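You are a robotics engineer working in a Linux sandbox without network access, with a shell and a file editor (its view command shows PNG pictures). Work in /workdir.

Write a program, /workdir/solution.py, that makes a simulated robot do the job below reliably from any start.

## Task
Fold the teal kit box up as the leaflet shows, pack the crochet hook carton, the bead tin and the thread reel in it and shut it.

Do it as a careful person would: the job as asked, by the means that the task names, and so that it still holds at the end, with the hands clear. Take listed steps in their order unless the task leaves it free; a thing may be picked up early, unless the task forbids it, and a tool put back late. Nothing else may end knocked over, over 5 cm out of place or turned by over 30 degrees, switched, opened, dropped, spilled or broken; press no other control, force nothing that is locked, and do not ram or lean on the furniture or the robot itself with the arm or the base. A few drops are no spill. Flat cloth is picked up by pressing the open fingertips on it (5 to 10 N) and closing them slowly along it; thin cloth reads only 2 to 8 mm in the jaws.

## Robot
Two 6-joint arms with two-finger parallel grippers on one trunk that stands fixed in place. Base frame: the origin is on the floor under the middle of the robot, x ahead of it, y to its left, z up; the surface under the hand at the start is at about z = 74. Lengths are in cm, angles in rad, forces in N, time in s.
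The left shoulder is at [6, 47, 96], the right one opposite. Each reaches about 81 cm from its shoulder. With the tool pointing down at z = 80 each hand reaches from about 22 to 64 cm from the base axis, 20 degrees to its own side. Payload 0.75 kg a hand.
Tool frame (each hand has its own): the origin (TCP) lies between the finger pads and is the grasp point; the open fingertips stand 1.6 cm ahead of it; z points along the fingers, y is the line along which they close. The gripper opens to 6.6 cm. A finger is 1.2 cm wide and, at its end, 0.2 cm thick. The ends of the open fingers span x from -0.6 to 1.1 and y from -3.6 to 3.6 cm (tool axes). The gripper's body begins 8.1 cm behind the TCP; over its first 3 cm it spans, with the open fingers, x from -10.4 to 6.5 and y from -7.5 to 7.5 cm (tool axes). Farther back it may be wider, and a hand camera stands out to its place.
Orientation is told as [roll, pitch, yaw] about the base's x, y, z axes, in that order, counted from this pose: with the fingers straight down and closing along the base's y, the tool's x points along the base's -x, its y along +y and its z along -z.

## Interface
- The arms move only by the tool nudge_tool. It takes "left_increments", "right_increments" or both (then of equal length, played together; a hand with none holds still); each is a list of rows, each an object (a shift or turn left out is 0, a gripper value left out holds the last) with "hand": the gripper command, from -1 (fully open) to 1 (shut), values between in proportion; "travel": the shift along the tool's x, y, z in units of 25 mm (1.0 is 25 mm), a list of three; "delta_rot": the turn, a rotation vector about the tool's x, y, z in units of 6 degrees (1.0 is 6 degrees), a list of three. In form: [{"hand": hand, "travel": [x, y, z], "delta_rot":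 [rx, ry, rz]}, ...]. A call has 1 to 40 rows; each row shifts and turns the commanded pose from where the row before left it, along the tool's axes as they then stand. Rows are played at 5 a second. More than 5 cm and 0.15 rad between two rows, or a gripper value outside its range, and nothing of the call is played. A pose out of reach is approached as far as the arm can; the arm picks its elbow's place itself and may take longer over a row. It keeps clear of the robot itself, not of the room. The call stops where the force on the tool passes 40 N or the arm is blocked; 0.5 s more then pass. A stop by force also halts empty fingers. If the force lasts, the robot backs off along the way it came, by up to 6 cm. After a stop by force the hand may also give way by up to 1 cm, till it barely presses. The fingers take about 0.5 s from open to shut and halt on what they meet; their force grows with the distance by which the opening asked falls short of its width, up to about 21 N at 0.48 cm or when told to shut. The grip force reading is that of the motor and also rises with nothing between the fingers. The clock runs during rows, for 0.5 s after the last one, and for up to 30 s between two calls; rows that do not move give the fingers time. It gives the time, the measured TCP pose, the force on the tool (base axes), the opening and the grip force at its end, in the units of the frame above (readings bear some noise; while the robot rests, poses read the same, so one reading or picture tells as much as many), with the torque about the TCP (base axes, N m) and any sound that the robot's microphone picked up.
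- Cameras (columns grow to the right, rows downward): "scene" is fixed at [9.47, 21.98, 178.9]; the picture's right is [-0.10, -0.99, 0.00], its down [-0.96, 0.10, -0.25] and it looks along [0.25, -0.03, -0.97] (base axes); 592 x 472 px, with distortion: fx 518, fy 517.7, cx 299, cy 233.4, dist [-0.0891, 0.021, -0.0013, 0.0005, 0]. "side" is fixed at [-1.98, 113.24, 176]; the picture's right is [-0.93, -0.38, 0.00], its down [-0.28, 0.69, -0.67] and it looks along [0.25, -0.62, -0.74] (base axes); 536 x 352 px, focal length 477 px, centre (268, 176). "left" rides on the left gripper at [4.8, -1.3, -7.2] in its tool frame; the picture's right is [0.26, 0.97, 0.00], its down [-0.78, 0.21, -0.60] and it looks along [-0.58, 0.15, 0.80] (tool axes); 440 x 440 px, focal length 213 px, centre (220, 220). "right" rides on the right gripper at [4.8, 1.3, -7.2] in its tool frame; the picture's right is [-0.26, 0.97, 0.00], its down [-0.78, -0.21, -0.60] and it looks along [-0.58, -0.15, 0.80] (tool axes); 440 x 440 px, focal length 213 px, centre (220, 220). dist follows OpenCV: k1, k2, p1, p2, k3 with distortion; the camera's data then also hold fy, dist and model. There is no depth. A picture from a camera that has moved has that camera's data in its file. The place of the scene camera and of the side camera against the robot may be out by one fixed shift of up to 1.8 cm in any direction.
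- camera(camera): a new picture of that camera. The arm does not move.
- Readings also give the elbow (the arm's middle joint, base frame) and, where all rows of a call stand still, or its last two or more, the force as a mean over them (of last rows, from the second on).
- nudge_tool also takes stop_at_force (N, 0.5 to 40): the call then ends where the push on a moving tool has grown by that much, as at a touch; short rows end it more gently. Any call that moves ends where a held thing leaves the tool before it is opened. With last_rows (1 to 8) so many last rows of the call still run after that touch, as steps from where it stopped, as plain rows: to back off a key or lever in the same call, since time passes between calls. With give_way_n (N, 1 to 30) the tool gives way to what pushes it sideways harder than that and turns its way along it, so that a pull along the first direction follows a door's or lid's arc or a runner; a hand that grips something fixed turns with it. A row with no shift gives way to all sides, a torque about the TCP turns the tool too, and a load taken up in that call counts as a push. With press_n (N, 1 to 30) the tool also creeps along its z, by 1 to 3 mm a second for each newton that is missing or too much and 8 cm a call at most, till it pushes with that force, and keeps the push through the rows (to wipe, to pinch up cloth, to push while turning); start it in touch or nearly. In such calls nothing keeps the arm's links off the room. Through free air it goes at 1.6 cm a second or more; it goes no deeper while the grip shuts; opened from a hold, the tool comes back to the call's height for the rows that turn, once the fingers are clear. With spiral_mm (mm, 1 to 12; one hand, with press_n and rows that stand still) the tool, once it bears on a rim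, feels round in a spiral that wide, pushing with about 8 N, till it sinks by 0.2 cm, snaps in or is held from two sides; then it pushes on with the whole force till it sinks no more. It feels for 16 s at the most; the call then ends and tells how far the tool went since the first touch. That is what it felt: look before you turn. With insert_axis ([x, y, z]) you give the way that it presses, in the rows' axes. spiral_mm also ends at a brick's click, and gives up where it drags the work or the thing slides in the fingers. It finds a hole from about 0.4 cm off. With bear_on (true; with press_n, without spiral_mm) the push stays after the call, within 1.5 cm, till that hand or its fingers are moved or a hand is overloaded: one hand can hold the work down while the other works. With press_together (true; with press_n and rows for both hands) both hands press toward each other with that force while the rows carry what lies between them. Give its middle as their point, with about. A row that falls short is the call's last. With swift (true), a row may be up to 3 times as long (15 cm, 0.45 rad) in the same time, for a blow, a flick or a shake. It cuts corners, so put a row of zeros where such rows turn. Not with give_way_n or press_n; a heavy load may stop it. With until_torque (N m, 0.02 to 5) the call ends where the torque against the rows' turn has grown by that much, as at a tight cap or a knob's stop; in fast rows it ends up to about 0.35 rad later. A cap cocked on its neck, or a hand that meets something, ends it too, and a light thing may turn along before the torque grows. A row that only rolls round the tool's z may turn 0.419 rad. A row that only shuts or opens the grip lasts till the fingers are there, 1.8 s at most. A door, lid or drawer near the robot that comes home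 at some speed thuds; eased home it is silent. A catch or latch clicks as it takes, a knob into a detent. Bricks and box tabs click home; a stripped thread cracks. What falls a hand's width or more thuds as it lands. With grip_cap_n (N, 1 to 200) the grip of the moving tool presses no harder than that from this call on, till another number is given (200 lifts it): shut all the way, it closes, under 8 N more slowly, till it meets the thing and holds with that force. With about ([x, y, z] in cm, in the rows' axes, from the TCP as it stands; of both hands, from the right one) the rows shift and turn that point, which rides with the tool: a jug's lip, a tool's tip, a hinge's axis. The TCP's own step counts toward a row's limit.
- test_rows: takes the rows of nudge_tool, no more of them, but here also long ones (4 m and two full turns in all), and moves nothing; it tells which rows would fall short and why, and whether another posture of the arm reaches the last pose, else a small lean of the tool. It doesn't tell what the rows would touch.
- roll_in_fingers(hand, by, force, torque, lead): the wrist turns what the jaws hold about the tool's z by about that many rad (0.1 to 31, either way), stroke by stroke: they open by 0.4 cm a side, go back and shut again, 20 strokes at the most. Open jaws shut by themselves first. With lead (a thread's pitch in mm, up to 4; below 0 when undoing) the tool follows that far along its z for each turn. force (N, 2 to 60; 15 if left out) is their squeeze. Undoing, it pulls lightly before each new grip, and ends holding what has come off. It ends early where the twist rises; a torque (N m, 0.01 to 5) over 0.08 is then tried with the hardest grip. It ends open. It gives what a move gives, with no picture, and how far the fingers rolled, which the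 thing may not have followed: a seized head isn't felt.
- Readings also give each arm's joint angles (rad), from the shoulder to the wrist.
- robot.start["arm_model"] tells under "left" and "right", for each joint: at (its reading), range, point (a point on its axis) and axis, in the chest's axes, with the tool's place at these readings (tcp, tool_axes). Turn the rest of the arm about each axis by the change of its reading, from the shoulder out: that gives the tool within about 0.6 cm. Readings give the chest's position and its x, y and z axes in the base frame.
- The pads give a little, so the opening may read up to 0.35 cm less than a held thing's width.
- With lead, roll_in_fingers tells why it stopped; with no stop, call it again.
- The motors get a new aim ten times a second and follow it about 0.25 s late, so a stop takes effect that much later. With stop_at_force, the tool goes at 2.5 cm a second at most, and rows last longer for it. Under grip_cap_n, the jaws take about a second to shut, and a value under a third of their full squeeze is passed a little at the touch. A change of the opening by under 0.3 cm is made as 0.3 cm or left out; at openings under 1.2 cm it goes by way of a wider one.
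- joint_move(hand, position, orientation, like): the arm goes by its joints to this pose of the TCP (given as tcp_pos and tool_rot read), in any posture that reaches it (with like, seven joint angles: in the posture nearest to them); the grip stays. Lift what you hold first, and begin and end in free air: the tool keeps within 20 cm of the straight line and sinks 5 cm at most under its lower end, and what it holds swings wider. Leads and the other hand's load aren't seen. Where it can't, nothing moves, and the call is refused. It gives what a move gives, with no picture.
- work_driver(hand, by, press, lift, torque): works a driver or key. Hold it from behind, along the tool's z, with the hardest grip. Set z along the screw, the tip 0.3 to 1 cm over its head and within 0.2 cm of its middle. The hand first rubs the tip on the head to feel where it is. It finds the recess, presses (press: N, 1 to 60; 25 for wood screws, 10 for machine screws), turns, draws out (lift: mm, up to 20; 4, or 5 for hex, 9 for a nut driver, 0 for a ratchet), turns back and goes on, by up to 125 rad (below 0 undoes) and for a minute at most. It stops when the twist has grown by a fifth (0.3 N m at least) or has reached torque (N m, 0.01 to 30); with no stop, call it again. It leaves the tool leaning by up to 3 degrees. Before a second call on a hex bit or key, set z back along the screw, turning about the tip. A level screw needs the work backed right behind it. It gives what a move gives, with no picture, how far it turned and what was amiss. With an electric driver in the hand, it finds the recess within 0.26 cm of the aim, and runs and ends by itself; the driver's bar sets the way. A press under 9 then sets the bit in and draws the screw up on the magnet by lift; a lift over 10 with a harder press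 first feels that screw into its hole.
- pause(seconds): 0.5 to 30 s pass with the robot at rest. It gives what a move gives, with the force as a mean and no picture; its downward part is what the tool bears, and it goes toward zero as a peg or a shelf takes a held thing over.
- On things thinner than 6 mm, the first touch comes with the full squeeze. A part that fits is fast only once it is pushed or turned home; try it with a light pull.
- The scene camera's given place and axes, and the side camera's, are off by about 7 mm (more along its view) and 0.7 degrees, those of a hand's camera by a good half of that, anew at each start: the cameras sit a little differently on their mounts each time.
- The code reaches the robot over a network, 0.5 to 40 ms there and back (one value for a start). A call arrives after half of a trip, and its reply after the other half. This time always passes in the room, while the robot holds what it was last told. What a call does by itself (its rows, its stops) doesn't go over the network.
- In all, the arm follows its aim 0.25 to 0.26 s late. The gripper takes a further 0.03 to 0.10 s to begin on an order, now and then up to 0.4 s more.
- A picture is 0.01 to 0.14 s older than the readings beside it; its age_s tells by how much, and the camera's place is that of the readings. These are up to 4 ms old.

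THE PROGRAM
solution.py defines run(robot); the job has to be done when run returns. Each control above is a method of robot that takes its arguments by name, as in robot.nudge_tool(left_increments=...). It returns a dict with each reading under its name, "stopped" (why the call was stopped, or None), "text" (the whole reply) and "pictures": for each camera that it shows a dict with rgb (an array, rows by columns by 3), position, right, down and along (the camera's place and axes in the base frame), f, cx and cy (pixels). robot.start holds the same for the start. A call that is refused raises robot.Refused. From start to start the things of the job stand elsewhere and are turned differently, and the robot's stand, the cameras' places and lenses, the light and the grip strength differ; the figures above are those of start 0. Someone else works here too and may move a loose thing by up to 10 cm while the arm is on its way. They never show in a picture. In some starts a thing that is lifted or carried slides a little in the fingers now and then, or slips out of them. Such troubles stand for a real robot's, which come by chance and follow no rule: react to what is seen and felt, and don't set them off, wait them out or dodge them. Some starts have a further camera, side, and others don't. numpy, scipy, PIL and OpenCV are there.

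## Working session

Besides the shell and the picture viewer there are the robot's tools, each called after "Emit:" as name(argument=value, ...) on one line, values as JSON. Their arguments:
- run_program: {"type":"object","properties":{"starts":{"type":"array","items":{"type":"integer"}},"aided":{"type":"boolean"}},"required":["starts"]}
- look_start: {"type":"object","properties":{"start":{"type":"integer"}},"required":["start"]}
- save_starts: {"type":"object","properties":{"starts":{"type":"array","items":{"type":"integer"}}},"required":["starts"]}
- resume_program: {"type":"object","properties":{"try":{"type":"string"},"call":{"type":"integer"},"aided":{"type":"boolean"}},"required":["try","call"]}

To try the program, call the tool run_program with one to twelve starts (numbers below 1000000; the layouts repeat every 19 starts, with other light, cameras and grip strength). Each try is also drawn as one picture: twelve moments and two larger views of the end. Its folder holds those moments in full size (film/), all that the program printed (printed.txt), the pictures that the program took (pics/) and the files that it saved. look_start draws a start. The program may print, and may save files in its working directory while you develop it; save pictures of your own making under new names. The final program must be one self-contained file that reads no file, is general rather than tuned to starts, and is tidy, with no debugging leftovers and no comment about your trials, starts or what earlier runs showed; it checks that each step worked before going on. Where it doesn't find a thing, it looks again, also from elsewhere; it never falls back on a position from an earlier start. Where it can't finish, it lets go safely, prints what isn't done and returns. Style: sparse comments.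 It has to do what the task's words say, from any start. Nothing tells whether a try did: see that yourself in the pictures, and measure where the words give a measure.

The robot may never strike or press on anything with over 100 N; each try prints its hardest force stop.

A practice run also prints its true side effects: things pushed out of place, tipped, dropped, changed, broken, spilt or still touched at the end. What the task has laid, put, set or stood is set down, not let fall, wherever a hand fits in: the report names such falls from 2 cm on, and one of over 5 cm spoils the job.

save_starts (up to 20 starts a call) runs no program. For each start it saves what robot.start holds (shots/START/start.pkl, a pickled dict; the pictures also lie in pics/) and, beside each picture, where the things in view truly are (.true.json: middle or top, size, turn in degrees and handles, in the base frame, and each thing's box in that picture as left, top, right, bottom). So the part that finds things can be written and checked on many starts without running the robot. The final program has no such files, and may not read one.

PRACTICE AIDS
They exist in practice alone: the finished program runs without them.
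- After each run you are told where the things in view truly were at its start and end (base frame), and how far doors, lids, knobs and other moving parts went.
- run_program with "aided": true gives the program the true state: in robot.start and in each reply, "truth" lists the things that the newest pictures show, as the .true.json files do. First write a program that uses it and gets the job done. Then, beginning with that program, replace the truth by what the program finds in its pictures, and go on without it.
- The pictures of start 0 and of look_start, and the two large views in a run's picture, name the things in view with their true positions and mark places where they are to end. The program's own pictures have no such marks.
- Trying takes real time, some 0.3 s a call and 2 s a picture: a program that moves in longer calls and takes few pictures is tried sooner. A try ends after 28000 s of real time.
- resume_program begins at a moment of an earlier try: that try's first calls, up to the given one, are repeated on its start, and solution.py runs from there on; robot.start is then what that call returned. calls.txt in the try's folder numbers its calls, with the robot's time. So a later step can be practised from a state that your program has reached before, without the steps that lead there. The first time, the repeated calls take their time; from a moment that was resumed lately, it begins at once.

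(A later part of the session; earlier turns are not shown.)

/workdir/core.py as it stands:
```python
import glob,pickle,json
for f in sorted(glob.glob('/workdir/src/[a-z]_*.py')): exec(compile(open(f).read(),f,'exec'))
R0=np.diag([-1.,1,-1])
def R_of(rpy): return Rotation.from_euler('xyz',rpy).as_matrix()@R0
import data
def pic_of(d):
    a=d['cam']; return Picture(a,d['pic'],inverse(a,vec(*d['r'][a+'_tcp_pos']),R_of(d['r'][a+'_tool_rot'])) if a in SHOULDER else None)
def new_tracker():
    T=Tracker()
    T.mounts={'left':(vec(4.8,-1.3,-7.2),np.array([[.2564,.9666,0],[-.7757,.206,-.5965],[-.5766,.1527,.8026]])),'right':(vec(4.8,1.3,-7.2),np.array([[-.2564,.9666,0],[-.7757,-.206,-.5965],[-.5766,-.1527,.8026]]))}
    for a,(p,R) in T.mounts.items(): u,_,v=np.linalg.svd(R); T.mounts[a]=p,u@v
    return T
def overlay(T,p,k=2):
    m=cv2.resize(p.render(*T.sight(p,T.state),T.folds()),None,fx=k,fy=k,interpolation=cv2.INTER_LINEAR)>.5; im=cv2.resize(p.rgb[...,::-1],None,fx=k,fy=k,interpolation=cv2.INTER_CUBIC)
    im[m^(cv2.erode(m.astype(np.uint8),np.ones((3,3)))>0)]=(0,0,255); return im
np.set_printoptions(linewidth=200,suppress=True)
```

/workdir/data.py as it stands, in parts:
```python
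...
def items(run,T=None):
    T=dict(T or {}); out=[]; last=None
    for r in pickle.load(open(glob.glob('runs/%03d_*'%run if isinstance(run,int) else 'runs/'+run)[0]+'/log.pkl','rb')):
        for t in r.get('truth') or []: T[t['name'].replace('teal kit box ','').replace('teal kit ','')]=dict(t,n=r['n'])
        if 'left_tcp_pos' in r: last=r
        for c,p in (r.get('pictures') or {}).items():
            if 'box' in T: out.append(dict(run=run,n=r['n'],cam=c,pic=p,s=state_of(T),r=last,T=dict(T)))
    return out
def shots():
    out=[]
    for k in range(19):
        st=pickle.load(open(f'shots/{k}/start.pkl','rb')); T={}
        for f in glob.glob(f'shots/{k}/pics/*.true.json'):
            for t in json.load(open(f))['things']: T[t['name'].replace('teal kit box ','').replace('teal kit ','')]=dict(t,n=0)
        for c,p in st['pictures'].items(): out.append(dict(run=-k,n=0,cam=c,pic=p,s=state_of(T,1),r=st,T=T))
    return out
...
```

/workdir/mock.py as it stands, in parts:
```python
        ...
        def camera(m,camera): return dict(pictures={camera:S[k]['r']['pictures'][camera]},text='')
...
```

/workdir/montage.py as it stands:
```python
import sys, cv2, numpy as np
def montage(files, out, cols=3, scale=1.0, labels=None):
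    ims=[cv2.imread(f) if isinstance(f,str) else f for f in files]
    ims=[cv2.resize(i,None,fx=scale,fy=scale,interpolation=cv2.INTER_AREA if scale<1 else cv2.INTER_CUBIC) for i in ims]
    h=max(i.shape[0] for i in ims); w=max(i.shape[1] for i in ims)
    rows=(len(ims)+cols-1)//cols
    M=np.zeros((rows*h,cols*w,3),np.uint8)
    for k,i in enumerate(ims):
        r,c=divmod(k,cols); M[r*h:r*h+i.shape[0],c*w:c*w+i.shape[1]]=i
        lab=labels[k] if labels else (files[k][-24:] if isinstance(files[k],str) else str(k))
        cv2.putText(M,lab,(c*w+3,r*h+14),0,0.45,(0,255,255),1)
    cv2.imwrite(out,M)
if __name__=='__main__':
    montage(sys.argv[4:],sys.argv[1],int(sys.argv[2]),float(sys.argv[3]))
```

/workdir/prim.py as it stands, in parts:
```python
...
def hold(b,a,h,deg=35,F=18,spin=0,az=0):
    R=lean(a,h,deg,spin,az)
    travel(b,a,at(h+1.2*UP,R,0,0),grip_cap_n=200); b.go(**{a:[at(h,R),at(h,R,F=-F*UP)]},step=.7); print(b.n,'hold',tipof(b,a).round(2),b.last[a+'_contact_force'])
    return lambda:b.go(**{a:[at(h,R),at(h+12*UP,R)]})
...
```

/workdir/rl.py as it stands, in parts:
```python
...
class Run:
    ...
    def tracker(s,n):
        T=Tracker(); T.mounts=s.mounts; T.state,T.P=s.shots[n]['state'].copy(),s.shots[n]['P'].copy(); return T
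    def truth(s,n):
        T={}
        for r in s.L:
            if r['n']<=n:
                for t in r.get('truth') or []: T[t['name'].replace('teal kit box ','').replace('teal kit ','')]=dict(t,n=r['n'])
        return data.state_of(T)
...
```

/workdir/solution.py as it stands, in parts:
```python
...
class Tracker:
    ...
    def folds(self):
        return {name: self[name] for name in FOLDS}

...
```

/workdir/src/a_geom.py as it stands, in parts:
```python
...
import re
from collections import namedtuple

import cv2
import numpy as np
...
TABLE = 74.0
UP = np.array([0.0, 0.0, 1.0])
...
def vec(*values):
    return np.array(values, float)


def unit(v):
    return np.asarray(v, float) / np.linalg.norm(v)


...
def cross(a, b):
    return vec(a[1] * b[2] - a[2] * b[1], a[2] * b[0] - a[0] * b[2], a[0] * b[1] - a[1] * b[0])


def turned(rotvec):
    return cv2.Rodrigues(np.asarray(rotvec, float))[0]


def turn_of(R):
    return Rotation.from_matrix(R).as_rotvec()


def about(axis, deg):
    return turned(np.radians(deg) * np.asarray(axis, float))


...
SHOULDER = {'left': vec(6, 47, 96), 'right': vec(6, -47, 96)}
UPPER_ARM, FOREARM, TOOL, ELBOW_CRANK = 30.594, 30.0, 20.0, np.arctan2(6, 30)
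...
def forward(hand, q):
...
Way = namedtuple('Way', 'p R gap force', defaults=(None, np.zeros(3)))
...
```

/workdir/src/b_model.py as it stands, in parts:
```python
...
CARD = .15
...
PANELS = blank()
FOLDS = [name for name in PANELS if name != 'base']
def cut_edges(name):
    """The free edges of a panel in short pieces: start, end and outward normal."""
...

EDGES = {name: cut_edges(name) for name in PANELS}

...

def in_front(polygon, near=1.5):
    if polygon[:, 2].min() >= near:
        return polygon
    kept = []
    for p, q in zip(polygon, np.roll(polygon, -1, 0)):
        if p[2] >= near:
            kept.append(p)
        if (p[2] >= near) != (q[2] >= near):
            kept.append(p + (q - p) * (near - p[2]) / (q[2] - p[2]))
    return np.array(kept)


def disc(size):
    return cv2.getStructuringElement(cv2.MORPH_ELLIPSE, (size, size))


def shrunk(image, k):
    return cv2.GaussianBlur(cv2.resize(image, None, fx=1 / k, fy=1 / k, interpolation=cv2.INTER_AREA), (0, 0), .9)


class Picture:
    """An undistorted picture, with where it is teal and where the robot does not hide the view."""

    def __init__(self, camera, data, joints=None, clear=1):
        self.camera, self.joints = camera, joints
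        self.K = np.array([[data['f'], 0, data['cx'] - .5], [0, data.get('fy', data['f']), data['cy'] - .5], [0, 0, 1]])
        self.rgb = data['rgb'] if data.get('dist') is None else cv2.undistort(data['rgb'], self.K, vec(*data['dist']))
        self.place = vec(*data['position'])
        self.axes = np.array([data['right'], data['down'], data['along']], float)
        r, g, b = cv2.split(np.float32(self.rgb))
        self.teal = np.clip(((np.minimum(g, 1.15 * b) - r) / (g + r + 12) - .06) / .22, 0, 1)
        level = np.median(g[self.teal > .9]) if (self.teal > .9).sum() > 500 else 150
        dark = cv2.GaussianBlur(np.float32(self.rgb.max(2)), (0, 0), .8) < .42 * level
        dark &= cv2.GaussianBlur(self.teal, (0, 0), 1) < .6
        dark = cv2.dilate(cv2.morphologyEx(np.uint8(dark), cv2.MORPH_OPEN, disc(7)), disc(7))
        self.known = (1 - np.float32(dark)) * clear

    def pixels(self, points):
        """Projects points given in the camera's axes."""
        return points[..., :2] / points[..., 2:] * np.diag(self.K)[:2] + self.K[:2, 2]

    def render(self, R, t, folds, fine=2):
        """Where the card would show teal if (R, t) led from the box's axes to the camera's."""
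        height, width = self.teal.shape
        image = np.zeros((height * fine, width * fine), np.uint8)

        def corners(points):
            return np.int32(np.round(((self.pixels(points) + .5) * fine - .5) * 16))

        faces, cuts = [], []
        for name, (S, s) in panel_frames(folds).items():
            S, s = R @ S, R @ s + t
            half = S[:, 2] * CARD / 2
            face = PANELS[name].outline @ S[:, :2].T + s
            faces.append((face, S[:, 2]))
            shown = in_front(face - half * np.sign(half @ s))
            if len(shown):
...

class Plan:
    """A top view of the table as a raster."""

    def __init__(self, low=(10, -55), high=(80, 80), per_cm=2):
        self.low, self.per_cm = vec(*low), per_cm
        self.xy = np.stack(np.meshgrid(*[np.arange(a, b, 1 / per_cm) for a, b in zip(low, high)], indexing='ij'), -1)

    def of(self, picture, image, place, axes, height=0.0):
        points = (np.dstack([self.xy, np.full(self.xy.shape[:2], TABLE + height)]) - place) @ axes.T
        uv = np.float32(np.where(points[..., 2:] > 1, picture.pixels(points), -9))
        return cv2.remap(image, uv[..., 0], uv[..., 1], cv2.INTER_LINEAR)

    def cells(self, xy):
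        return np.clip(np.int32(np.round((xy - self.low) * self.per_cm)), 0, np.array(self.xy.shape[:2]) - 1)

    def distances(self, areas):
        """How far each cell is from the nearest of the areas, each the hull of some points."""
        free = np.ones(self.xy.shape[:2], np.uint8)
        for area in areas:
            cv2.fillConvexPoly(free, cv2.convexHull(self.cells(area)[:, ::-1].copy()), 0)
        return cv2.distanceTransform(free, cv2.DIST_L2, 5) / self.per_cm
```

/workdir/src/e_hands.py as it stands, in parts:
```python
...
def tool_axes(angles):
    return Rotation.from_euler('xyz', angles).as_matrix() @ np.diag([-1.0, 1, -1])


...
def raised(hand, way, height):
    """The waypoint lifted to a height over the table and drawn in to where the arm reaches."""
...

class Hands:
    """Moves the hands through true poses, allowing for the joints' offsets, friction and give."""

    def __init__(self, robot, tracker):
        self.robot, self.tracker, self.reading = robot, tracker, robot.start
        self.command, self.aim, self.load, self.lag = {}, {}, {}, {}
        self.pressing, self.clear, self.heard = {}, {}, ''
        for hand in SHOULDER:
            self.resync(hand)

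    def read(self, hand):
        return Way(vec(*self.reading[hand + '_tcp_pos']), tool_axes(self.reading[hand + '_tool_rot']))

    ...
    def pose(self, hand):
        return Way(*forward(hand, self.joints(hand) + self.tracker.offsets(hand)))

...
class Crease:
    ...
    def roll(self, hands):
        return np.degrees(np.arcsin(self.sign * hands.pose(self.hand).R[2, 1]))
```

View /workdir/v/m.png

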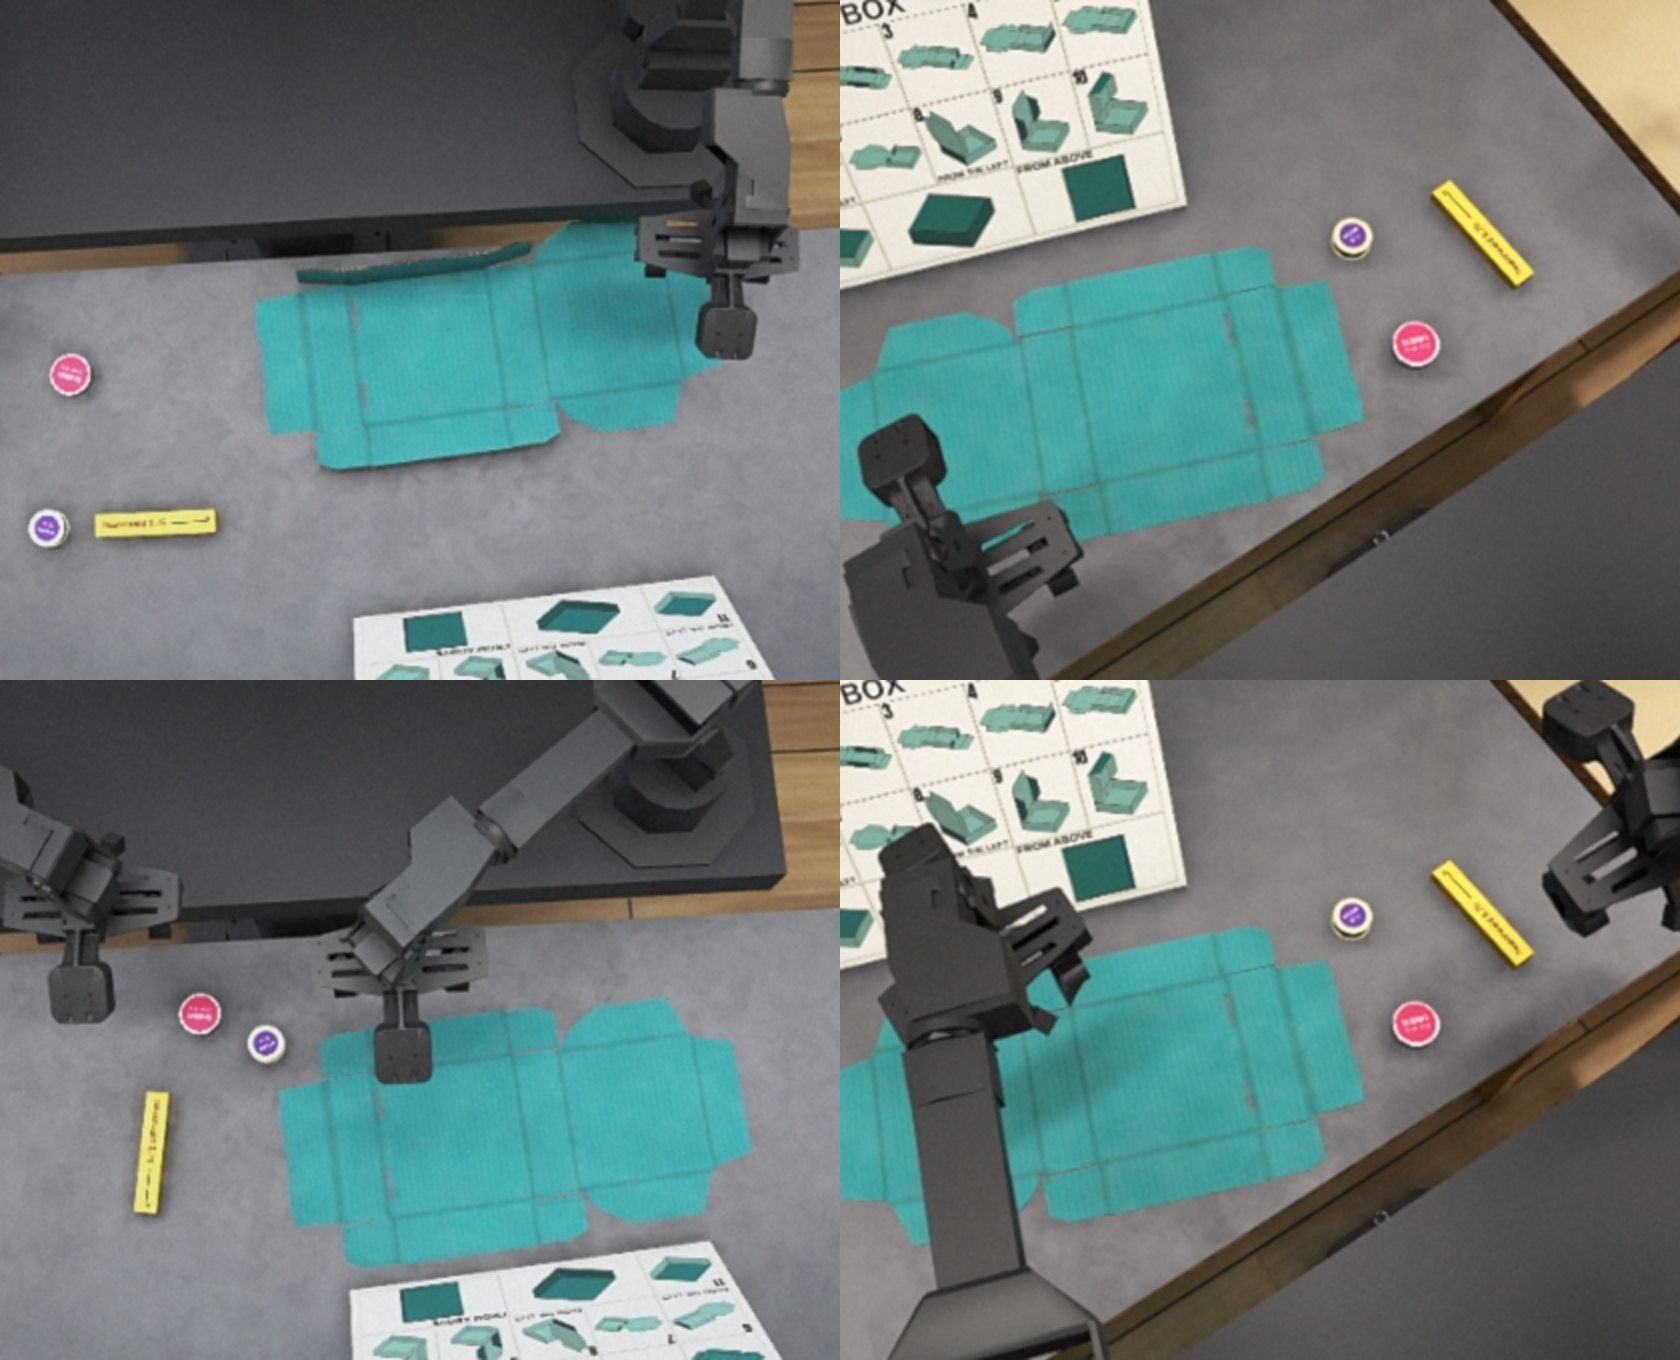

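```bash
cd /workdir && python3 - <<'E' | cut -c1-200
import pickle,numpy as np
for k in range(19):
    st=pickle.load(open(f'shots/{k}/start.pkl','rb')); P=st['pictures']
    s=P['scene']; o='%2d scene %s along %s f%.0f %s'%(k,np.round(s['position']),np.round(s['along'],2),s['f'],s['rgb'].shape[:2])
    if 'side' in P: s=P['side']; o+=' | side %s f%.0f'%(np.round(s['position']),s['f'])
    print(o, P['left']['rgb'].shape[:2],P['left']['f'])
E
```

```text
 0 scene [  9.  22. 179.] along [ 0.25 -0.02 -0.97] f518 (472, 592) | side [ -2. 113. 176.] f477 (440, 440) 213.3
 1 scene [  5.  13. 177.] along [ 0.32 -0.12 -0.94] f512 (472, 592) | side [ 76.  76. 148.] f453 (440, 440) 213.3
 2 scene [  7.   3. 207.] along [ 0.29 -0.   -0.96] f584 (472, 592) | side [  5.  68. 135.] f408 (440, 440) 213.3
 3 scene [ 56.  24. 178.] along [-0.22 -0.09 -0.97] f412 (472, 592) | side [ 10.  83. 146.] f342 (440, 440) 213.3
 4 scene [ 15.  34. 171.] along [ 0.28 -0.18 -0.94] f480 (472, 592) | side [ 38.  86. 146.] f336 (440, 440) 213.3
 5 scene [ 61.  15. 174.] along [-0.25 -0.19 -0.95] f420 (472, 592) | side [  9. -46. 159.] f416 (440, 440) 213.3
 6 scene [ 20.  13. 174.] along [ 0.2  -0.02 -0.98] f522 (472, 592) | side [ 19.  82. 140.] f398 (440, 440) 213.3
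 7 scene [ 27.  19. 174.] along [ 0.18 -0.06 -0.98] f576 (472, 592) | side [-13. -22. 139.] f484 (440, 440) 213.3
 8 scene [ 54.  15. 211.] along [-0.18  0.01 -0.98] f584 (472, 592) | side [ 16.  72. 159.] f362 (440, 440) 213.3
 9 scene [ 20.   1. 173.] along [ 0.14  0.11 -0.98] f440 (472, 592) | side [-18. 135. 192.] f484 (440, 440) 213.3
10 scene [ 19.  41. 175.] along [ 0.17 -0.29 -0.94] f420 (472, 592) | side [ -2. 114. 159.] f484 (440, 440) 213.3
11 scene [ 21.  28. 175.] along [ 0.13 -0.2  -0.97] f447 (472, 592) | side [ 15. -89. 148.] f484 (440, 440) 213.3
12 scene [ 19.  40. 172.] along [ 0.16 -0.27 -0.95] f495 (472, 592) | side [ 16. -25. 161.] f409 (440, 440) 213.3
13 scene [  5.   9. 172.] along [ 0.37 -0.03 -0.93] f503 (472, 592) | side [ 45. -58. 138.] f414 (440, 440) 213.3
14 scene [ 18.  17. 177.] along [ 0.19 -0.09 -0.98] f562 (472, 592) | side [ 66. -37. 156.] f387 (440, 440) 213.3
15 scene [ 13.  28. 174.] along [ 0.28 -0.18 -0.94] f474 (472, 592) | side [-14. -45. 185.] f484 (440, 440) 213.3
16 scene [  6.  11. 169.] along [ 0.36  0.08 -0.93] f447 (472, 592) | side [ 15.  84. 145.] f465 (440, 440) 213.3
17 scene [ 15.  18. 180.] along [ 0.2  -0.09 -0.98] f515 (472, 592) | side [ 25.  90. 142.] f391 (440, 440) 213.3
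18 scene [ 15.  24. 175.] along [ 0.23 -0.16 -0.96] f455 (472, 592) | side [ 24.  88. 138.] f400 (440, 440) 213.3
```

```bash
cd /workdir && cut -c1-220 runs/050_start12/trace.txt | awk '$1>=337 && $1<=344'; grep -n "" runs/050_start12/calls.txt | sed -n '340,348p' | cut -c1-200; ls runs/050_start12/film; python3 - <<'E'
from rl import *
R=Run('050_start12')
for r in R.L:
    if r['n'] in (341,342,343):
        print(r['n'],r['right_tcp_pos'],r['right_tool_rot'],[(t['name'][13:],t['centre'],t.get('now'),t.get('pivot')) for t in r['truth'] if 'inner' in t['name'] or t['name']=='teal kit box'])
T=R.tracker(337); print(T.state[T.index['right']].round(2),T.state[T.index['left']].round(2))
E
sed -n 1,200p prim.py | grep -n "def front" -A32 | cut -c1-260
```

```text
337   SEE r q0.01 0.00 1 (41.7 1.6 -15) d(0.17 -0.42 -0.2) t -1~3[1] iw 28~4[29] fs 89~1[88] ffe 86~3[86]
338   . travel  R14 (-0.16 -48.75 22.84) g6.59/0 F[11, 2, 1] bw=-2 l=2 ns=85 nfe=84 nbe=-24 fs=88 fw=1 ffe=86 fbe=-25 box [41.5, 2.0, 74.2] -15.0 t0
339   .   L9 (-7.67 18.32 8.04) g0.00/0 F[-1, 1, -8] bw=-2 l=2 ns=85 nfe=84 nbe=-24 fs=88 fw=1 ffe=86 fbe=-25 box [41.6, 2.0, 74.2] -16.0 t0
339 -- calls 31 t=1 iw=29 bw=-2 l=2 ns=85 nfe=84 nbe=-24 fs=88 fw=1 ffe=86 fbe=-25 box [41.6, 2.0, 74.2] -16.0 t0
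339 == 7 lock the front wall
339 hold_down -2 6 30 180 -38
340   . travel  L25 (-2.01 6.11 1.42) g0.00/0 F[-6, 7, 4] bw=-2 l=2 ns=85 nfe=84 nbe=-24 fs=88 fw=1 ffe=86 fbe=-25 box [41.6, 2.0, 74.2] -16.0 t0
341   . hold_down  L7 (-2.09 6.11 0.41) g0.00/0 F[14, -14, 21] ns=85 nfe=84 nbe=-24 fs=88 fw=1 ffe=86 fbe=-25 box [41.5, 2.1, 74.1] -16.0 t0
341 roll_front_over
342   . travel  R12 (5.15 -21.21 3.31) g0.00/25 F[-7, -5, 5] t=1 iw=29 ns=85 nfe=84 nbe=-24 fs=88 ffe=86 fbe=-25 box [41.4, 2.2, 74.1] -16.0 t0
343   . roll_front_over  R18 (5.20 -15.07 6.61) g4.00/0 F[-7, -5, 6] t=2 iw=29 ns=85 nfe=84 nbe=-24 fs=88 ffe=86 fbe=-25 box [41.4, 2.2, 74.1] -16.0 t0
344   . roll_front_over  R11 (5.37 -8.65 6.17) g4.61/0 F[-8, -6, 6] t=2 iw=29 ns=85 nfe=84 nbe=-24 fs=88 ffe=86 fbe=-25 box [41.4, 2.3, 74.1] -16.0 t0
340:340 637.5 s nudge_tool
341:341 639.4 s nudge_tool
342:342 642.3 s nudge_tool
343:343 646.4 s nudge_tool
344:344 649.1 s nudge_tool
345:345 651.6 s nudge_tool
346:346 653.0 s nudge_tool
347:347 654.8 s nudge_tool
348:348 655.9 s nudge_tool
00_0s.png
01_22s.png
02_56s.png
03_99s.png
04_130s.png
05_166s.png
06_211s.png
07_264s.png
08_332s.png
09_458s.png
10_565s.png
11_687s.png
341 [29.09, -45.24, 98.37] [0.003, -0.023, 0.089] [('', [41.5, 2.1, 74.1], None, None)]
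342 [41.08, -21.34, 78.49] [0.682, -0.01, -0.286] [('', [41.4, 2.2, 74.1], None, None), ('inner wall', [36.9, -13.8, 75.5], 29.1, [37.6, -11.6, 74.2])]
343 [42.72, -15.48, 81.73] [0.766, -0.011, -0.284] [('', [41.4, 2.2, 74.1], None, None), ('inner wall', [36.9, -13.7, 75.6], 29.1, [37.6, -11.6, 74.2])]
[-0.36  0.2  -0.17 -0.13  1.09 -0.71  0.3  -0.48  0.06  0.07  0.   -0.09] [ 0.73 -0.29  0.16 -3.67 -0.7   4.13  0.4   0.17 -0.77 -0.06  0.13  0.12]
137:def front(b,u=4.5,a='right'):
138-    P,D=boxframe(b); K=Crease(a,P(u,-8.45,0),D(0,-1,0),pitch=0); a0=b.truth['front wall']['now']; h0=angle(b,'inner wall')
139-    def st(): print(b.n,'  tip',K.tip(b,-1).round(1),K.tip(b).round(1),'g%.2f f%.1f'%(b.last[a+'_finger_gap'],b.last[a+'_gripper_force']),b.angles())
140-    def up(al,h,roll,g,back=0):
141-        q=chain(al,h,5.25,1.7,113+roll); return K.inner(K.pt(q[0]+.15+back,max(q[1],.35)),roll,g,g)
142-    def both(al,h,low):
143-        q=chain(al,h,3.55)+A(.15,.2); d=A(.1+low*cs(al)[0],low)-q; g=np.hypot(*d); return K.inner(K.pt(*q),np.degrees(np.arctan2(d[1],d[0])),g,g)
144-    w=up(a0,h0,-40,0,1.5); travel(b,a,(w[0]+2*UP,)+w[1:],grip_cap_n=200)
145-    b.go(**{a:[w,up(a0,h0,-40,0),up(7,h0+14,-40,0),up(14,h0+22,-40,0)]},step=.7); st()
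146-    b.go(**{a:[up(27,h0+25,-42,1.5),up(40,h0+28,-45,4)]},step=.7); st()
147-    b.go(**{a:[up(55,h0+30,-48,4.6),up(68,63,-50,4.8),up(74,67,-46,4.8),both(80,78,4.2)]},step=.7); st()
148-    b.go(**{a:[both(82,95,4),both(83,110,3.9),both(84,125,3.7)]},step=.7); st()
149-    b.go(**{a:[both(86,138,3.2),both(88,150,2.7),K.outer(K.pt(.15,2),0,1.9,1.9)]},step=.7); st()
150-    b.go(**{a:[K.outer(K.pt(.1,2),0,g,g) for g in (1.4,.9,.6,.6,.6)]}); st()
151-def crush(b,name,g=1.6,d=4.3,top=42,a='left'):
152-    u,v,ou,ov,L=FLAPS[name]; P,D=boxframe(b); K=crease(a,P(u,v,0),D(ou,ov,0),L)
153-    travel(b,a,K.inner(K.pt(-d,8),2,6.6,6.6),grip_cap_n=200); p=K.pt(-d,.15); f=-16*UP; go=lambda *w,**k:b.go(**{a:list(w)},**k)
154-    def st(): print(b.n,K.tip(b,-1).round(2),K.tip(b).round(2),'g%.2f f%.1f'%(b.last[a+'_finger_gap'],b.last[a+'_gripper_force']),b.last[a+'_contact_force'],b.angles())
155-    go(K.inner(p+.5*UP,1,6.6),K.inner(p,1,6.6),K.inner(p,1,6.6,F=f),step=1.5)
156-    go(*[K.inner(p,t,x,x,F=f) for t in np.linspace(1,top,10) for x in [d*cs(t)[0]+.4]],turn=.12)
157-    go(*[K.inner(p,top,x,x,F=f) for x in list(np.linspace(d*cs(top)[0]+.4,g,5))+[g]*8]); st()
158-    go(*[K.inner(p,top+(2-top)*k**2,x,x,F=f*(1-k)) for k in np.linspace(0,1,10)[1:] for x in [g+(6.6-g)*min(1,k*1.3)]],K.inner(p+7*UP,2,6.6),turn=.14,step=3); b.cam(a); print(b.angles())
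159-def press_top(b):
160-    P,D=boxframe(b)
161-    def st(): print(b.n,'L',(tipof(b,'left')-P(0,-8.45,0)).round(2),b.last['left_contact_force'],'g%.2f'%b.last['right_finger_gap'],b.angles())
162-    p,R=b.pose('left'); z=unit(D(np.tan(rad(40)),-np.tan(rad(15)),-1)); S=frame(z,np.cross(z,D(0,1,0))); q=P(-5.5,-8.1,5.85); w=lambda h,F=0:at(q+h*UP,S,0,0,.25,-F*UP)
163-    w0=(p+D(-5,2,7),R); w1=at(q+D(-2,3,3),S,0,0,.25); b.go(left=[w0]+between('left',w0,w1)+[w(2),w(1)],turn=.14)
164-    b.go(left=[w(0)],step=.5); st()
165-    for F in (10,16,22,27):
166-        r=b.go(left=[w(0,F)]); st()
167-        if r['stopped']: break
168-    b.cam('side'); b.go(left=[w(0),w(4)]); st()
169-def clamp(b,u=0,a='right'):
```

```bash
cd /workdir
python3 - <<'E'
import re
s=open('src/b_model.py').read()
a=s.index("EDGES = {name: cut_edges"); b=s.index("def in_front")
s=s[:a]+'''OUTLINES = np.array([np.pad(p.outline, ((0, 7 - len(p.outline)), (0, 0)), 'edge') for p in PANELS.values()])
CUTS = np.concatenate([cut_edges(name) for name in PANELS])
CUT_PANELS = np.concatenate([[n] * len(cut_edges(name)) for n, name in enumerate(PANELS)]).astype(int)


@lru_cache(4)
def folded(angles):
    """The panels' corners and normals and the cut edges in the box's axes, for a tuple of the folds' angles."""
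    frames = {'base': (np.eye(3), vec(0, 0, .09))}
    for name, angle in zip(FOLDS, angles):
        panel = PANELS[name]
        R, t = frames[panel.parent]
        S = about(cross(panel.outward, UP), angle)
        frames[name] = R @ S, t + R @ (panel.hinge - S @ panel.hinge)
    R, t = map(np.array, zip(*frames.values()))
    axes = R.transpose(0, 2, 1)
    cuts = CUTS @ axes[CUT_PANELS, :2]
    return OUTLINES @ axes[:, :2] + t[:, None], axes[:, 2], cuts[:, :2] + t[CUT_PANELS, None], cuts[:, 2]


'''+s[b:]
a=s.index("def shrunk"); b=s.index("class Plan")
s=s[:a]+'''def shrunk(image, k):
    return cv2.resize(image, None, fx=1 / k, fy=1 / k, interpolation=cv2.INTER_AREA)


class Picture:
    """An undistorted picture, with where it is teal and where the robot does not hide the view."""

    def __init__(self, camera, data, joints=None):
        self.camera, self.joints, self.levels = camera, joints, {}
        self.K = np.array([[data['f'], 0, data['cx'] - .5], [0, data.get('fy', data['f']), data['cy'] - .5], [0, 0, 1]])
        self.rgb = data['rgb'] if data.get('dist') is None else cv2.undistort(data['rgb'], self.K, vec(*data['dist']))
        self.place = vec(*data['position'])
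        self.axes = np.array([data['right'], data['down'], data['along']], float)
        r, g, b = cv2.split(np.float32(self.rgb))
        self.teal = np.clip(((np.minimum(g, 1.15 * b) - r) / (g + r + 12) - .06) / .22, 0, 1)
        level = np.median(g[self.teal > .9]) if (self.teal > .9).sum() > 500 else 150
        dark = cv2.GaussianBlur(np.float32(self.rgb.max(2)), (0, 0), .8) < .42 * level
        dark &= cv2.GaussianBlur(self.teal, (0, 0), 1) < .6
        self.known = 1 - np.float32(cv2.dilate(cv2.morphologyEx(np.uint8(dark), cv2.MORPH_OPEN, disc(7)), disc(7)))

    def pixels(self, points):
        """Projects points given in the camera's axes."""
        return points[..., :2] / points[..., 2:] * np.diag(self.K)[:2] + self.K[:2, 2]

    def hide(self, balls):
        for centre, radius in balls:
            point = self.axes @ (centre - self.place)
            if point[2] > 2 * radius:
                size = self.K[0, 0] * radius * np.linalg.norm(point) / point[2] ** 2
                cv2.circle(self.known, np.int32(self.pixels(point)).tolist(), int(size) + 2, 0, -1)

    def render(self, R, t, angles, k=1):
        """Where the card would show teal, k times smaller, if (R, t) led from the box's axes to the camera's."""
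        size = np.array(self.teal.shape) // k
        image = np.zeros(4 * size, np.uint8)

        def corners(points):
            return np.int32(np.round(((self.pixels(points) + .5) * 4 / k - .5) * 16))

        faces, normals, cuts, outward = (part @ R.T for part in folded(tuple(angles)))
        faces, cuts = faces + t, cuts + t
        heights = (faces[:, 0] * normals).sum(1)
        for face in faces - (CARD / 2 * np.sign(heights)[:, None] * normals)[:, None]:
            face = in_front(face)
            if len(face):
                cv2.fillConvexPoly(image, corners(face), 255, 8, 4)
        middles = cuts.mean(1)
        part = heights[:, None] / (normals @ middles.T + 1e-9)
        sides = np.cross(faces, np.roll(faces, -1, 1)) @ middles.T
        hidden = (part > 0) & ((1 - part) * middles[:, 2] > .05) & ((sides >= 0).all(1) | (sides <= 0).all(1))
        seen = ((outward * middles).sum(1) < 0) & (cuts[..., 2].min(1) > 1.5) & ~hidden.any(0)
        half = CARD / 2 * normals[CUT_PANELS, None]
        cv2.fillPoly(image, list(corners(np.hstack([cuts + half, cuts[:, ::-1] - half])[seen])), 0, 8, 4)
        return np.float32(shrunk(image, 4)) / 255

    def residual(self, R, t, angles, k):
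        model = self.render(R, t, angles, k)
        if k not in self.levels:
            teal, known = (shrunk(image[:k * model.shape[0], :k * model.shape[1]], k)
                           for image in (self.teal * self.known, self.known))
            self.levels[k] = teal / (known + 1e-6), known ** 3 * k ** 1.25 / 4
        teal, weight = self.levels[k]
        return cv2.GaussianBlur((model - teal) * weight, (5, 5), .9).ravel()

    def misfit(self, model):
        """The share of the model that is not teal, and the share of its fringe that is."""
        inside = model * self.known
        core = np.uint8(model > .5)
        fringe = (cv2.dilate(core, disc(15)) - cv2.dilate(core, disc(5))) * self.known
        return ((inside * (self.teal < .3)).sum() / (inside.sum() + 300),
                (fringe * (self.teal > .7)).sum() / (fringe.sum() + 300))


'''+s[b:]
open('src/b_model.py','w').write(s)
s=open('src/a_geom.py').read()
s=s.replace("from collections import namedtuple\n","from collections import namedtuple\nfrom functools import lru_cache\n")
open('src/a_geom.py','w').write(s)
E
cat > src/c_track.py <<'E'
# ---------------------------------------------------------------- tracking the box and the arms' errors

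class Fit:
    """Matches the box to several pictures at once.

    It varies z: for each picture a shift and a turn of the box before the camera, and then the loose folds.
    """

    def __init__(self, tracker, pictures):
        self.tracker, self.pictures, self.first_fold = tracker, pictures, 6 * len(pictures)
        self.loose = [tracker.index[name][0] for name in FOLDS if tracker.spread(name) > 1.8]
        self.sights = [tracker.sight(picture, tracker.state) for picture in pictures]
        self.pivots = [vec(0, 0, np.clip(t[2], 12, 200)) for _, t in self.sights]
        self.prior = self.linearised(tracker.state)[2]
        self.precision, self.z = np.linalg.inv(self.prior), np.zeros(len(self.prior))

    def coordinates(self, state):
        parts = []
        for picture, (R0, t0), pivot in zip(self.pictures, self.sights, self.pivots):
            R, t = self.tracker.sight(picture, state)
            S = R @ R0.T
            parts += [t - pivot - S @ (t0 - pivot), np.degrees(turn_of(S))]
        return np.concatenate(parts + [(state - self.tracker.state)[self.loose]])

    def linearised(self, state):
        """z at a state, its derivative by the state, and its covariance with the play in the arms."""
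        here = self.coordinates(state)
        H = np.column_stack([self.coordinates(state + d) - here for d in np.eye(len(state)) * .01]) / .01
        return here, H, H @ (self.tracker.P + np.diag(self.tracker.play ** 2)) @ H.T

    def view(self, n, z):
        (R, t), pivot, shift, S = self.sights[n], self.pivots[n], z[6 * n:][:3], turned(np.radians(z[6 * n + 3:][:3]))
        state = self.tracker.state.copy()
        state[self.loose] += z[self.first_fold:]
        return S @ R, S @ (t - pivot) + pivot + shift, self.tracker.angles(state)

    def residual(self, n, z, level):
        picture = self.pictures[n]
        return picture.residual(*self.view(n, z), level if picture.camera in SHOULDER else max(level // 2, 2))

    def cost(self, z, level):
        return z @ self.precision @ z + sum(np.square(self.residual(n, z, level)).sum() for n in range(len(self.pictures)))

    def descend(self, level, rounds):
        """Gauss-Newton on pictures that are level times smaller. Returns the information that they hold."""
        cost, unit_steps = self.cost(self.z, level), np.eye(len(self.z))
        for sign in (1, -1, 1, -1, 1, -1)[:rounds]:
            information, slope = np.zeros_like(self.prior), self.precision @ self.z
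            for n, picture in enumerate(self.pictures):
                own = np.r_[6 * n:6 * n + 6, self.first_fold:len(self.z)]
                cm = sign * .6 * level * self.pivots[n][2] / picture.K[0, 0]
                steps = np.clip(cm * np.r_[1, 1, 2, 5, 5, 3, [10] * len(self.loose)], -9, 9)
                r = self.residual(n, self.z, level)
                J = np.stack([self.residual(n, self.z + h * unit_steps[i], level) - r for i, h in zip(own, steps)])
                J /= np.float32(steps[:, None])
                information[np.ix_(own, own)] += J @ J.T
                slope[own] += J @ r
            start, before, dz = self.z, cost, -np.linalg.solve(information + self.precision, slope)
            for stride in (1, 2, 4):
                trial = self.cost(start + stride * dz, level)
                if trial >= cost:
                    break
                self.z, cost = start + stride * dz, trial
            if before - cost < .5 and sign < 0:
                break
        return information

    def scan(self, level):
        """Tries each fold that is little known at all of its likely angles."""
        for i in range(self.first_fold, len(self.z)):
            reach = 2.5 * np.sqrt(self.prior[i, i])
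            if reach > 10:
                trials = np.tile(self.z, (2 * int(reach / 4) + 2, 1))
                trials[1:, i] = np.linspace(-reach, reach, len(trials) - 1)
                self.z = min(trials, key=lambda z: self.cost(z, level))

    def solve(self):
        blur = min(4 * np.sqrt(np.trace(self.prior[6 * n:, 6 * n:][:2, :2])) * picture.K[0, 0] / self.pivots[n][2]
                   for n, picture in enumerate(self.pictures))
        for level in (32, 16):
            if 3 * level < blur:
                self.descend(level, 5)
        for level in (8, 4):
            self.scan(level)
            self.descend(level, 5)
        return self.descend(2, 4)

    def misfit(self):
        """The worst shares of missing and of surplus teal, and how unlikely z is."""
        shares = [picture.misfit(picture.render(*self.view(n, self.z))) for n, picture in enumerate(self.pictures)]
        return np.r_[np.max(shares, 0), self.z @ self.precision @ self.z]


class Tracker:
    """A Kalman filter over the box's pose, its folds, the joints' offsets and the cameras' mounts."""

    # for each unknown, its spread at the start and its play from picture to picture
    UNKNOWNS = {'x': ([9], [0]), 'y': ([9], [0]), 'yaw': ([30], [0]), **{name: ([.05], [0]) for name in FOLDS},
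                'scene': ([1.2] * 3 + [.7] * 3, [.07] * 3 + [.03] * 3),
                **{hand: ([1.2, 1.2, 1.2, 3.5, 2.5, 2.5, .4, .4, .5, .3, .3, .3],
                          [.1, .1, .1, .3, .25, .25, .06, .06, .06, .1, .1, .1]) for hand in SHOULDER}}

    def __init__(self):
        self.spreads, self.play = (np.concatenate(part) for part in zip(*self.UNKNOWNS.values()))
        owners = np.array([name for name, (spreads, _) in self.UNKNOWNS.items() for _ in spreads])
        self.index = {name: np.flatnonzero(owners == name) for name in self.UNKNOWNS}
        self.mounts = {}
        self.restart((0, 0))

    def restart(self, centre):
        self.P = np.diag(self.spreads ** 2)
        self.state = np.r_[centre, np.zeros(len(self.P) - 2)]

    def __getitem__(self, name):
        return float(self.state[self.index[name][0]])

    def spread(self, name):
        return float(np.sqrt(self.P[self.index[name][0], self.index[name][0]]))

    def expect(self, name, value, spread):
        i = self.index[name][0]
        self.state[i], self.P[i], self.P[:, i] = value, 0, 0
        self.P[i, i] = spread ** 2

    def loosen(self, name, spread):
        self.expect(name, self[name], np.hypot(self.spread(name), spread))

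    def jostle(self, shift=.8, turn=2.5):
        for name, spread in (('x', shift), ('y', shift), ('yaw', turn)):
            self.loosen(name, spread)

    def settle(self, camera):
        """Takes a camera's calibration as final."""
        self.P[self.index[camera]], self.P[:, self.index[camera]] = 0, 0

    def offsets(self, hand):
        return np.radians(self.state[self.index[hand][:6]])

    @staticmethod
    def angles(state):
        return tuple(state[3:3 + len(FOLDS)])

    def direction(self, u, v, h=0.0):
        return about(UP, self['yaw']) @ vec(u, v, h)

    def point(self, u, v, h=0.0):
        return vec(self['x'], self['y'], TABLE) + self.direction(u, v, h)

    def eye(self, picture, state=None):
        """The camera's true place and axes."""
        error = (self.state if state is None else state)[self.index[picture.camera]]
        place, axes = picture.place + error[-6:-3], picture.axes
        if picture.camera in SHOULDER:
            p, R = forward(picture.camera, picture.joints + np.radians(error[:6]))
            place, axes = self.mounts[picture.camera]
            place, axes = p + R @ (place + error[-6:-3]), axes @ R.T
        return place, turned(np.radians(error[-3:])) @ axes

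    def sight(self, picture, state):
        """Rotation and shift from the box's axes to the camera's."""
        place, axes = self.eye(picture, state)
        return axes @ about(UP, state[2]), axes @ (vec(state[0], state[1], TABLE) - place)

    def expected(self, picture):
        return picture.render(*self.sight(picture, self.state), self.angles(self.state))

    def fit_fingertips(self, hand, pictures):
        """Corrects a hand camera's mount by where it sees the open fingertips."""
        gray = np.float32(np.percentile([p.rgb.max(2) for p in pictures], 70, axis=0))
        rows = self.index[hand][6:]

        def pixel(point, error):
            place, axes = self.mounts[hand]
            return pictures[0].pixels(turned(np.radians(error[3:])) @ axes @ (point - place - error[:3]))

        for side in (-1, 1):
            tip, error = vec(.25, 3.46 * side, 1.6), self.state[rows]
            expected = pixel(tip, error)
            along = unit(expected - pixel(vec(.25, 3.9 * side, -.5), error))
            corner = np.int32(expected) - 45
            patch = cv2.resize(gray[corner[1]:corner[1] + 90, corner[0]:corner[0] + 90], None, fx=3, fy=3)
            dark, light = np.percentile(patch, [8, 60])
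            _, labels, stats, _ = cv2.connectedComponentsWithStats(np.uint8(patch <= dark + .4 * (light - dark)))
            finger = (np.argwhere(labels == 1 + stats[1:, 4].argmax())[:, ::-1] + .5) / 3 - .5 + corner
            seen = np.mean([finger[(finger @ about(UP, a)[:2, :2] @ along).argmax()] for a in (-42, 42)], 0)
            H = np.zeros((2, len(self.state)))
            H[:, rows] = np.column_stack([pixel(tip, error + d) - expected for d in np.eye(6) * .01]) / .01
            inverse_spread = np.linalg.inv(H @ self.P @ H.T + np.eye(2))
            if (seen - expected) @ inverse_spread @ (seen - expected) < 16:
                gain = self.P @ H.T @ inverse_spread
                self.state += gain @ (seen - expected)
                self.P -= gain @ H @ self.P

    def observe(self, *pictures):
        """Fits the box to pictures of one moment, each from another camera. Returns whether it fitted."""
        pictures = [picture for picture in pictures if (self.expected(picture) * picture.known).sum() > 1500]
        if not pictures:
            return False
        fit = Fit(self, pictures)
        information = fit.solve()
        if (fit.misfit() > (.2, .15, 35 + 10 * len(pictures))).any():
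            return False
        state = self.state
        for _ in range(3):
            here, H, prior = fit.linearised(state)
            gain, precision = self.P @ H.T, np.linalg.inv(prior)
            state = self.state + gain @ precision @ (fit.z - here + H @ (state - self.state))
        self.state = state
        self.P -= gain @ (precision - precision @ np.linalg.inv(precision + information) @ precision) @ gain.T
        self.P = (self.P + self.P.T) / 2
        return True

    def search(self, picture, turns):
        """Moves the estimate to where the box's outline, turned by one of the turns, matches a picture best."""
        plan = Plan()
        eye = self.eye(picture)
        found = plan.of(picture, (1.4 * picture.teal - .4) * picture.known, *eye)
        shape = plan.of(picture, self.expected(picture), *eye)
        centre = ((vec(self['x'], self['y']) - plan.low) * plan.per_cm)[::-1]
        best = None
        for turn in turns:
            warp = cv2.getRotationMatrix2D(tuple(centre), turn, 1)
            warp[:, 2] += 80 - centre
            score = cv2.filter2D(found, -1, cv2.warpAffine(shape, warp, (161, 161)), borderType=cv2.BORDER_CONSTANT)
            if best is None or score.max() > best[0]:
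                best = score.max(), plan.xy[np.unravel_index(score.argmax(), score.shape)], turn
        _, (x, y), turn = best
        self.expect('x', x, 2)
        self.expect('y', y, 2)
        self.expect('yaw', self['yaw'] + turn, 4)
E
cat > t_e.py <<'E'
# offline: redo calibration of run 050 with scene camera, then batch fits on later pictures
from rl import *
import sys,time
R=Run(sys.argv[1]); T=Tracker(); T.mounts=R.mounts; N=list(R.shots)
def pic(n):
    r=R.shots[n]; p=Picture(r['camera'],dict(r['data'],rgb=cv2.imread(R.files[n])[...,::-1].copy()),r['joints']); p.known*=R.clear.get(r['camera'],1); return p
T.restart((39,19)); p=pic(N[0]); rd=[r for r in R.L if 'left_tcp_pos' in r and r['n']<N[0]][-1]
for a in SHOULDER: p.hide(arm_balls(Way(vec(*rd[a+'_tcp_pos']),tool_axes(rd[a+'_tool_rot'])),vec(*rd[a+'_elbow']),a))
T.search(p,range(-80,81,4)); s=R.truth(N[14])
def err(): return np.round([T['x']-s['x'],T['y']-s['y'],T['yaw']-s['yaw']],2)
t=time.time(); print(T.observe(p),err(),'%.1fs'%(time.time()-t)); ims=[overlay(T,p,1)]; ims[0][p.known==0]//=2
for a,ns in (('left',N[1:8]),('right',N[8:15])):
    T.fit_fingertips(a,[pic(n) for n in ns])
    t=time.time(); print([int(T.observe(pic(n))) for n in ns],err(),'%.1fs'%(time.time()-t))
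for a in SHOULDER: print(T.state[T.index[a]].round(2),(T.state[T.index[a]]-R.shots[N[16]]['state'][17+12*(a=='right'):][:12]).round(1))
print(T.state[T.index['scene']].round(2)); cv2.imwrite('v/m.png',ims[0])
E
python3 - <<'E'
s=open('/workdir/src/e_hands.py').read()
s=s.replace('''class Hands:
''','''def arm_balls(pose, elbow, hand):
    """Balls that cover an arm, as (centre, radius)."""
    gripper = [(.3, y, z, r) for y, z, r in ((-3.6, .3, 1.8), (0, 0, 2), (3.6, .3, 1.8), (-4, -3.5, 2.9), (0, -4, 3), (4, -3.5, 2.9),
                                           (-5.8, -8, 3.3), (0, -8.5, 5), (5.8, -8, 3.3), (0, -13, 5.2), (0, -17, 5.2))]
    balls = [(pose.p + pose.R @ ball[:3], ball[3]) for ball in gripper + [(-7.5, 0, -11.5, 4.5), (5, 0, -8, 3.2)]]
    links = np.vstack([np.linspace(pose.p - TOOL * pose.R[:, 2], elbow, 8), np.linspace(elbow, SHOULDER[hand], 6)])
    return balls + list(zip(links, np.linspace(5, 8, len(links))))


class Hands:
''')
open('/workdir/src/e_hands.py','w').write(s)
s=open('/workdir/core.py').read()
s=s.replace("p.render(*T.sight(p,T.state),T.folds())","T.expected(p)")
open('/workdir/core.py','w').write(s)
E
for k in 4 12; do python3 t_e.py 050_start$k 2>&1 | tail -8; done
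```

```text
True [0.5  1.06 0.13] 0.1s
[1, 1, 1, 1, 1, 1, 1] [-0.14 -0.37 -0.04] 0.9s
[1, 1, 1, 1, 1, 1, 1] [-0.17 -0.63 -0.06] 0.8s
[ 1.11  0.16  0.   -4.18 -0.01  0.82 -0.31  0.06 -0.05 -0.09 -0.01  0.07] [ 0.  -0.   0.1  0.   0.  -0.1 -0.  -0.  -0.  -0.1 -0.1 -0. ]
[ 1.87  0.84 -0.16 -6.55 -0.5   1.63  0.16  0.24 -0.08 -0.01  0.14 -0.43] [ 0.1  0.  -0.  -0.   0.   0.1 -0.  -0.   0.  -0.  -0.  -0. ]
[-0.18 -0.78 -0.94 -0.09 -0.51 -0.13]
True [ 0.63 -0.6   0.13] 0.1s
[1, 1, 1, 1, 1, 1, 1] [ 0.03 -0.42 -0.17] 0.8s
[1, 1, 1, 1, 1, 1, 1] [-0.03 -0.47 -0.33] 0.9s
[ 0.76 -0.3   0.17 -3.64 -0.63  4.28  0.37  0.16 -0.77 -0.13  0.06  0.07] [ 0.  -0.   0.   0.   0.1  0.2 -0.  -0.   0.  -0.1 -0.1 -0.1]
[-0.38  0.22 -0.18  0.02  1.09 -0.59  0.26 -0.5   0.09 -0.03 -0.06 -0.13] [-0.   0.  -0.   0.2 -0.   0.1 -0.  -0.   0.  -0.1 -0.1 -0. ]
[-0.31  0.05 -0.61  0.08 -0.14 -0.32]
```

```bash
cd /workdir && python3 - <<'E'
from core import *
from montage import montage
ims=[]
for d in data.shots():
    if d['cam']=='scene' and -d['run'] in (0,3,4,8,10,13):
        p=pic_of(d); rd=d['r']; p.known[:]=1
        for a in SHOULDER: p.hide(arm_balls(Way(vec(*rd[a+'_tcp_pos']),tool_axes(rd[a+'_tool_rot'])),vec(*rd[a+'_elbow']),a))
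        im=p.rgb[...,::-1].copy(); m=np.uint8(p.known); im[m!=cv2.erode(m,np.ones((3,3)))]=(0,0,255); ims.append(im)
montage(ims,'v/m.png',3,1.0,['']*6)
E
```

```text
(no output)
```

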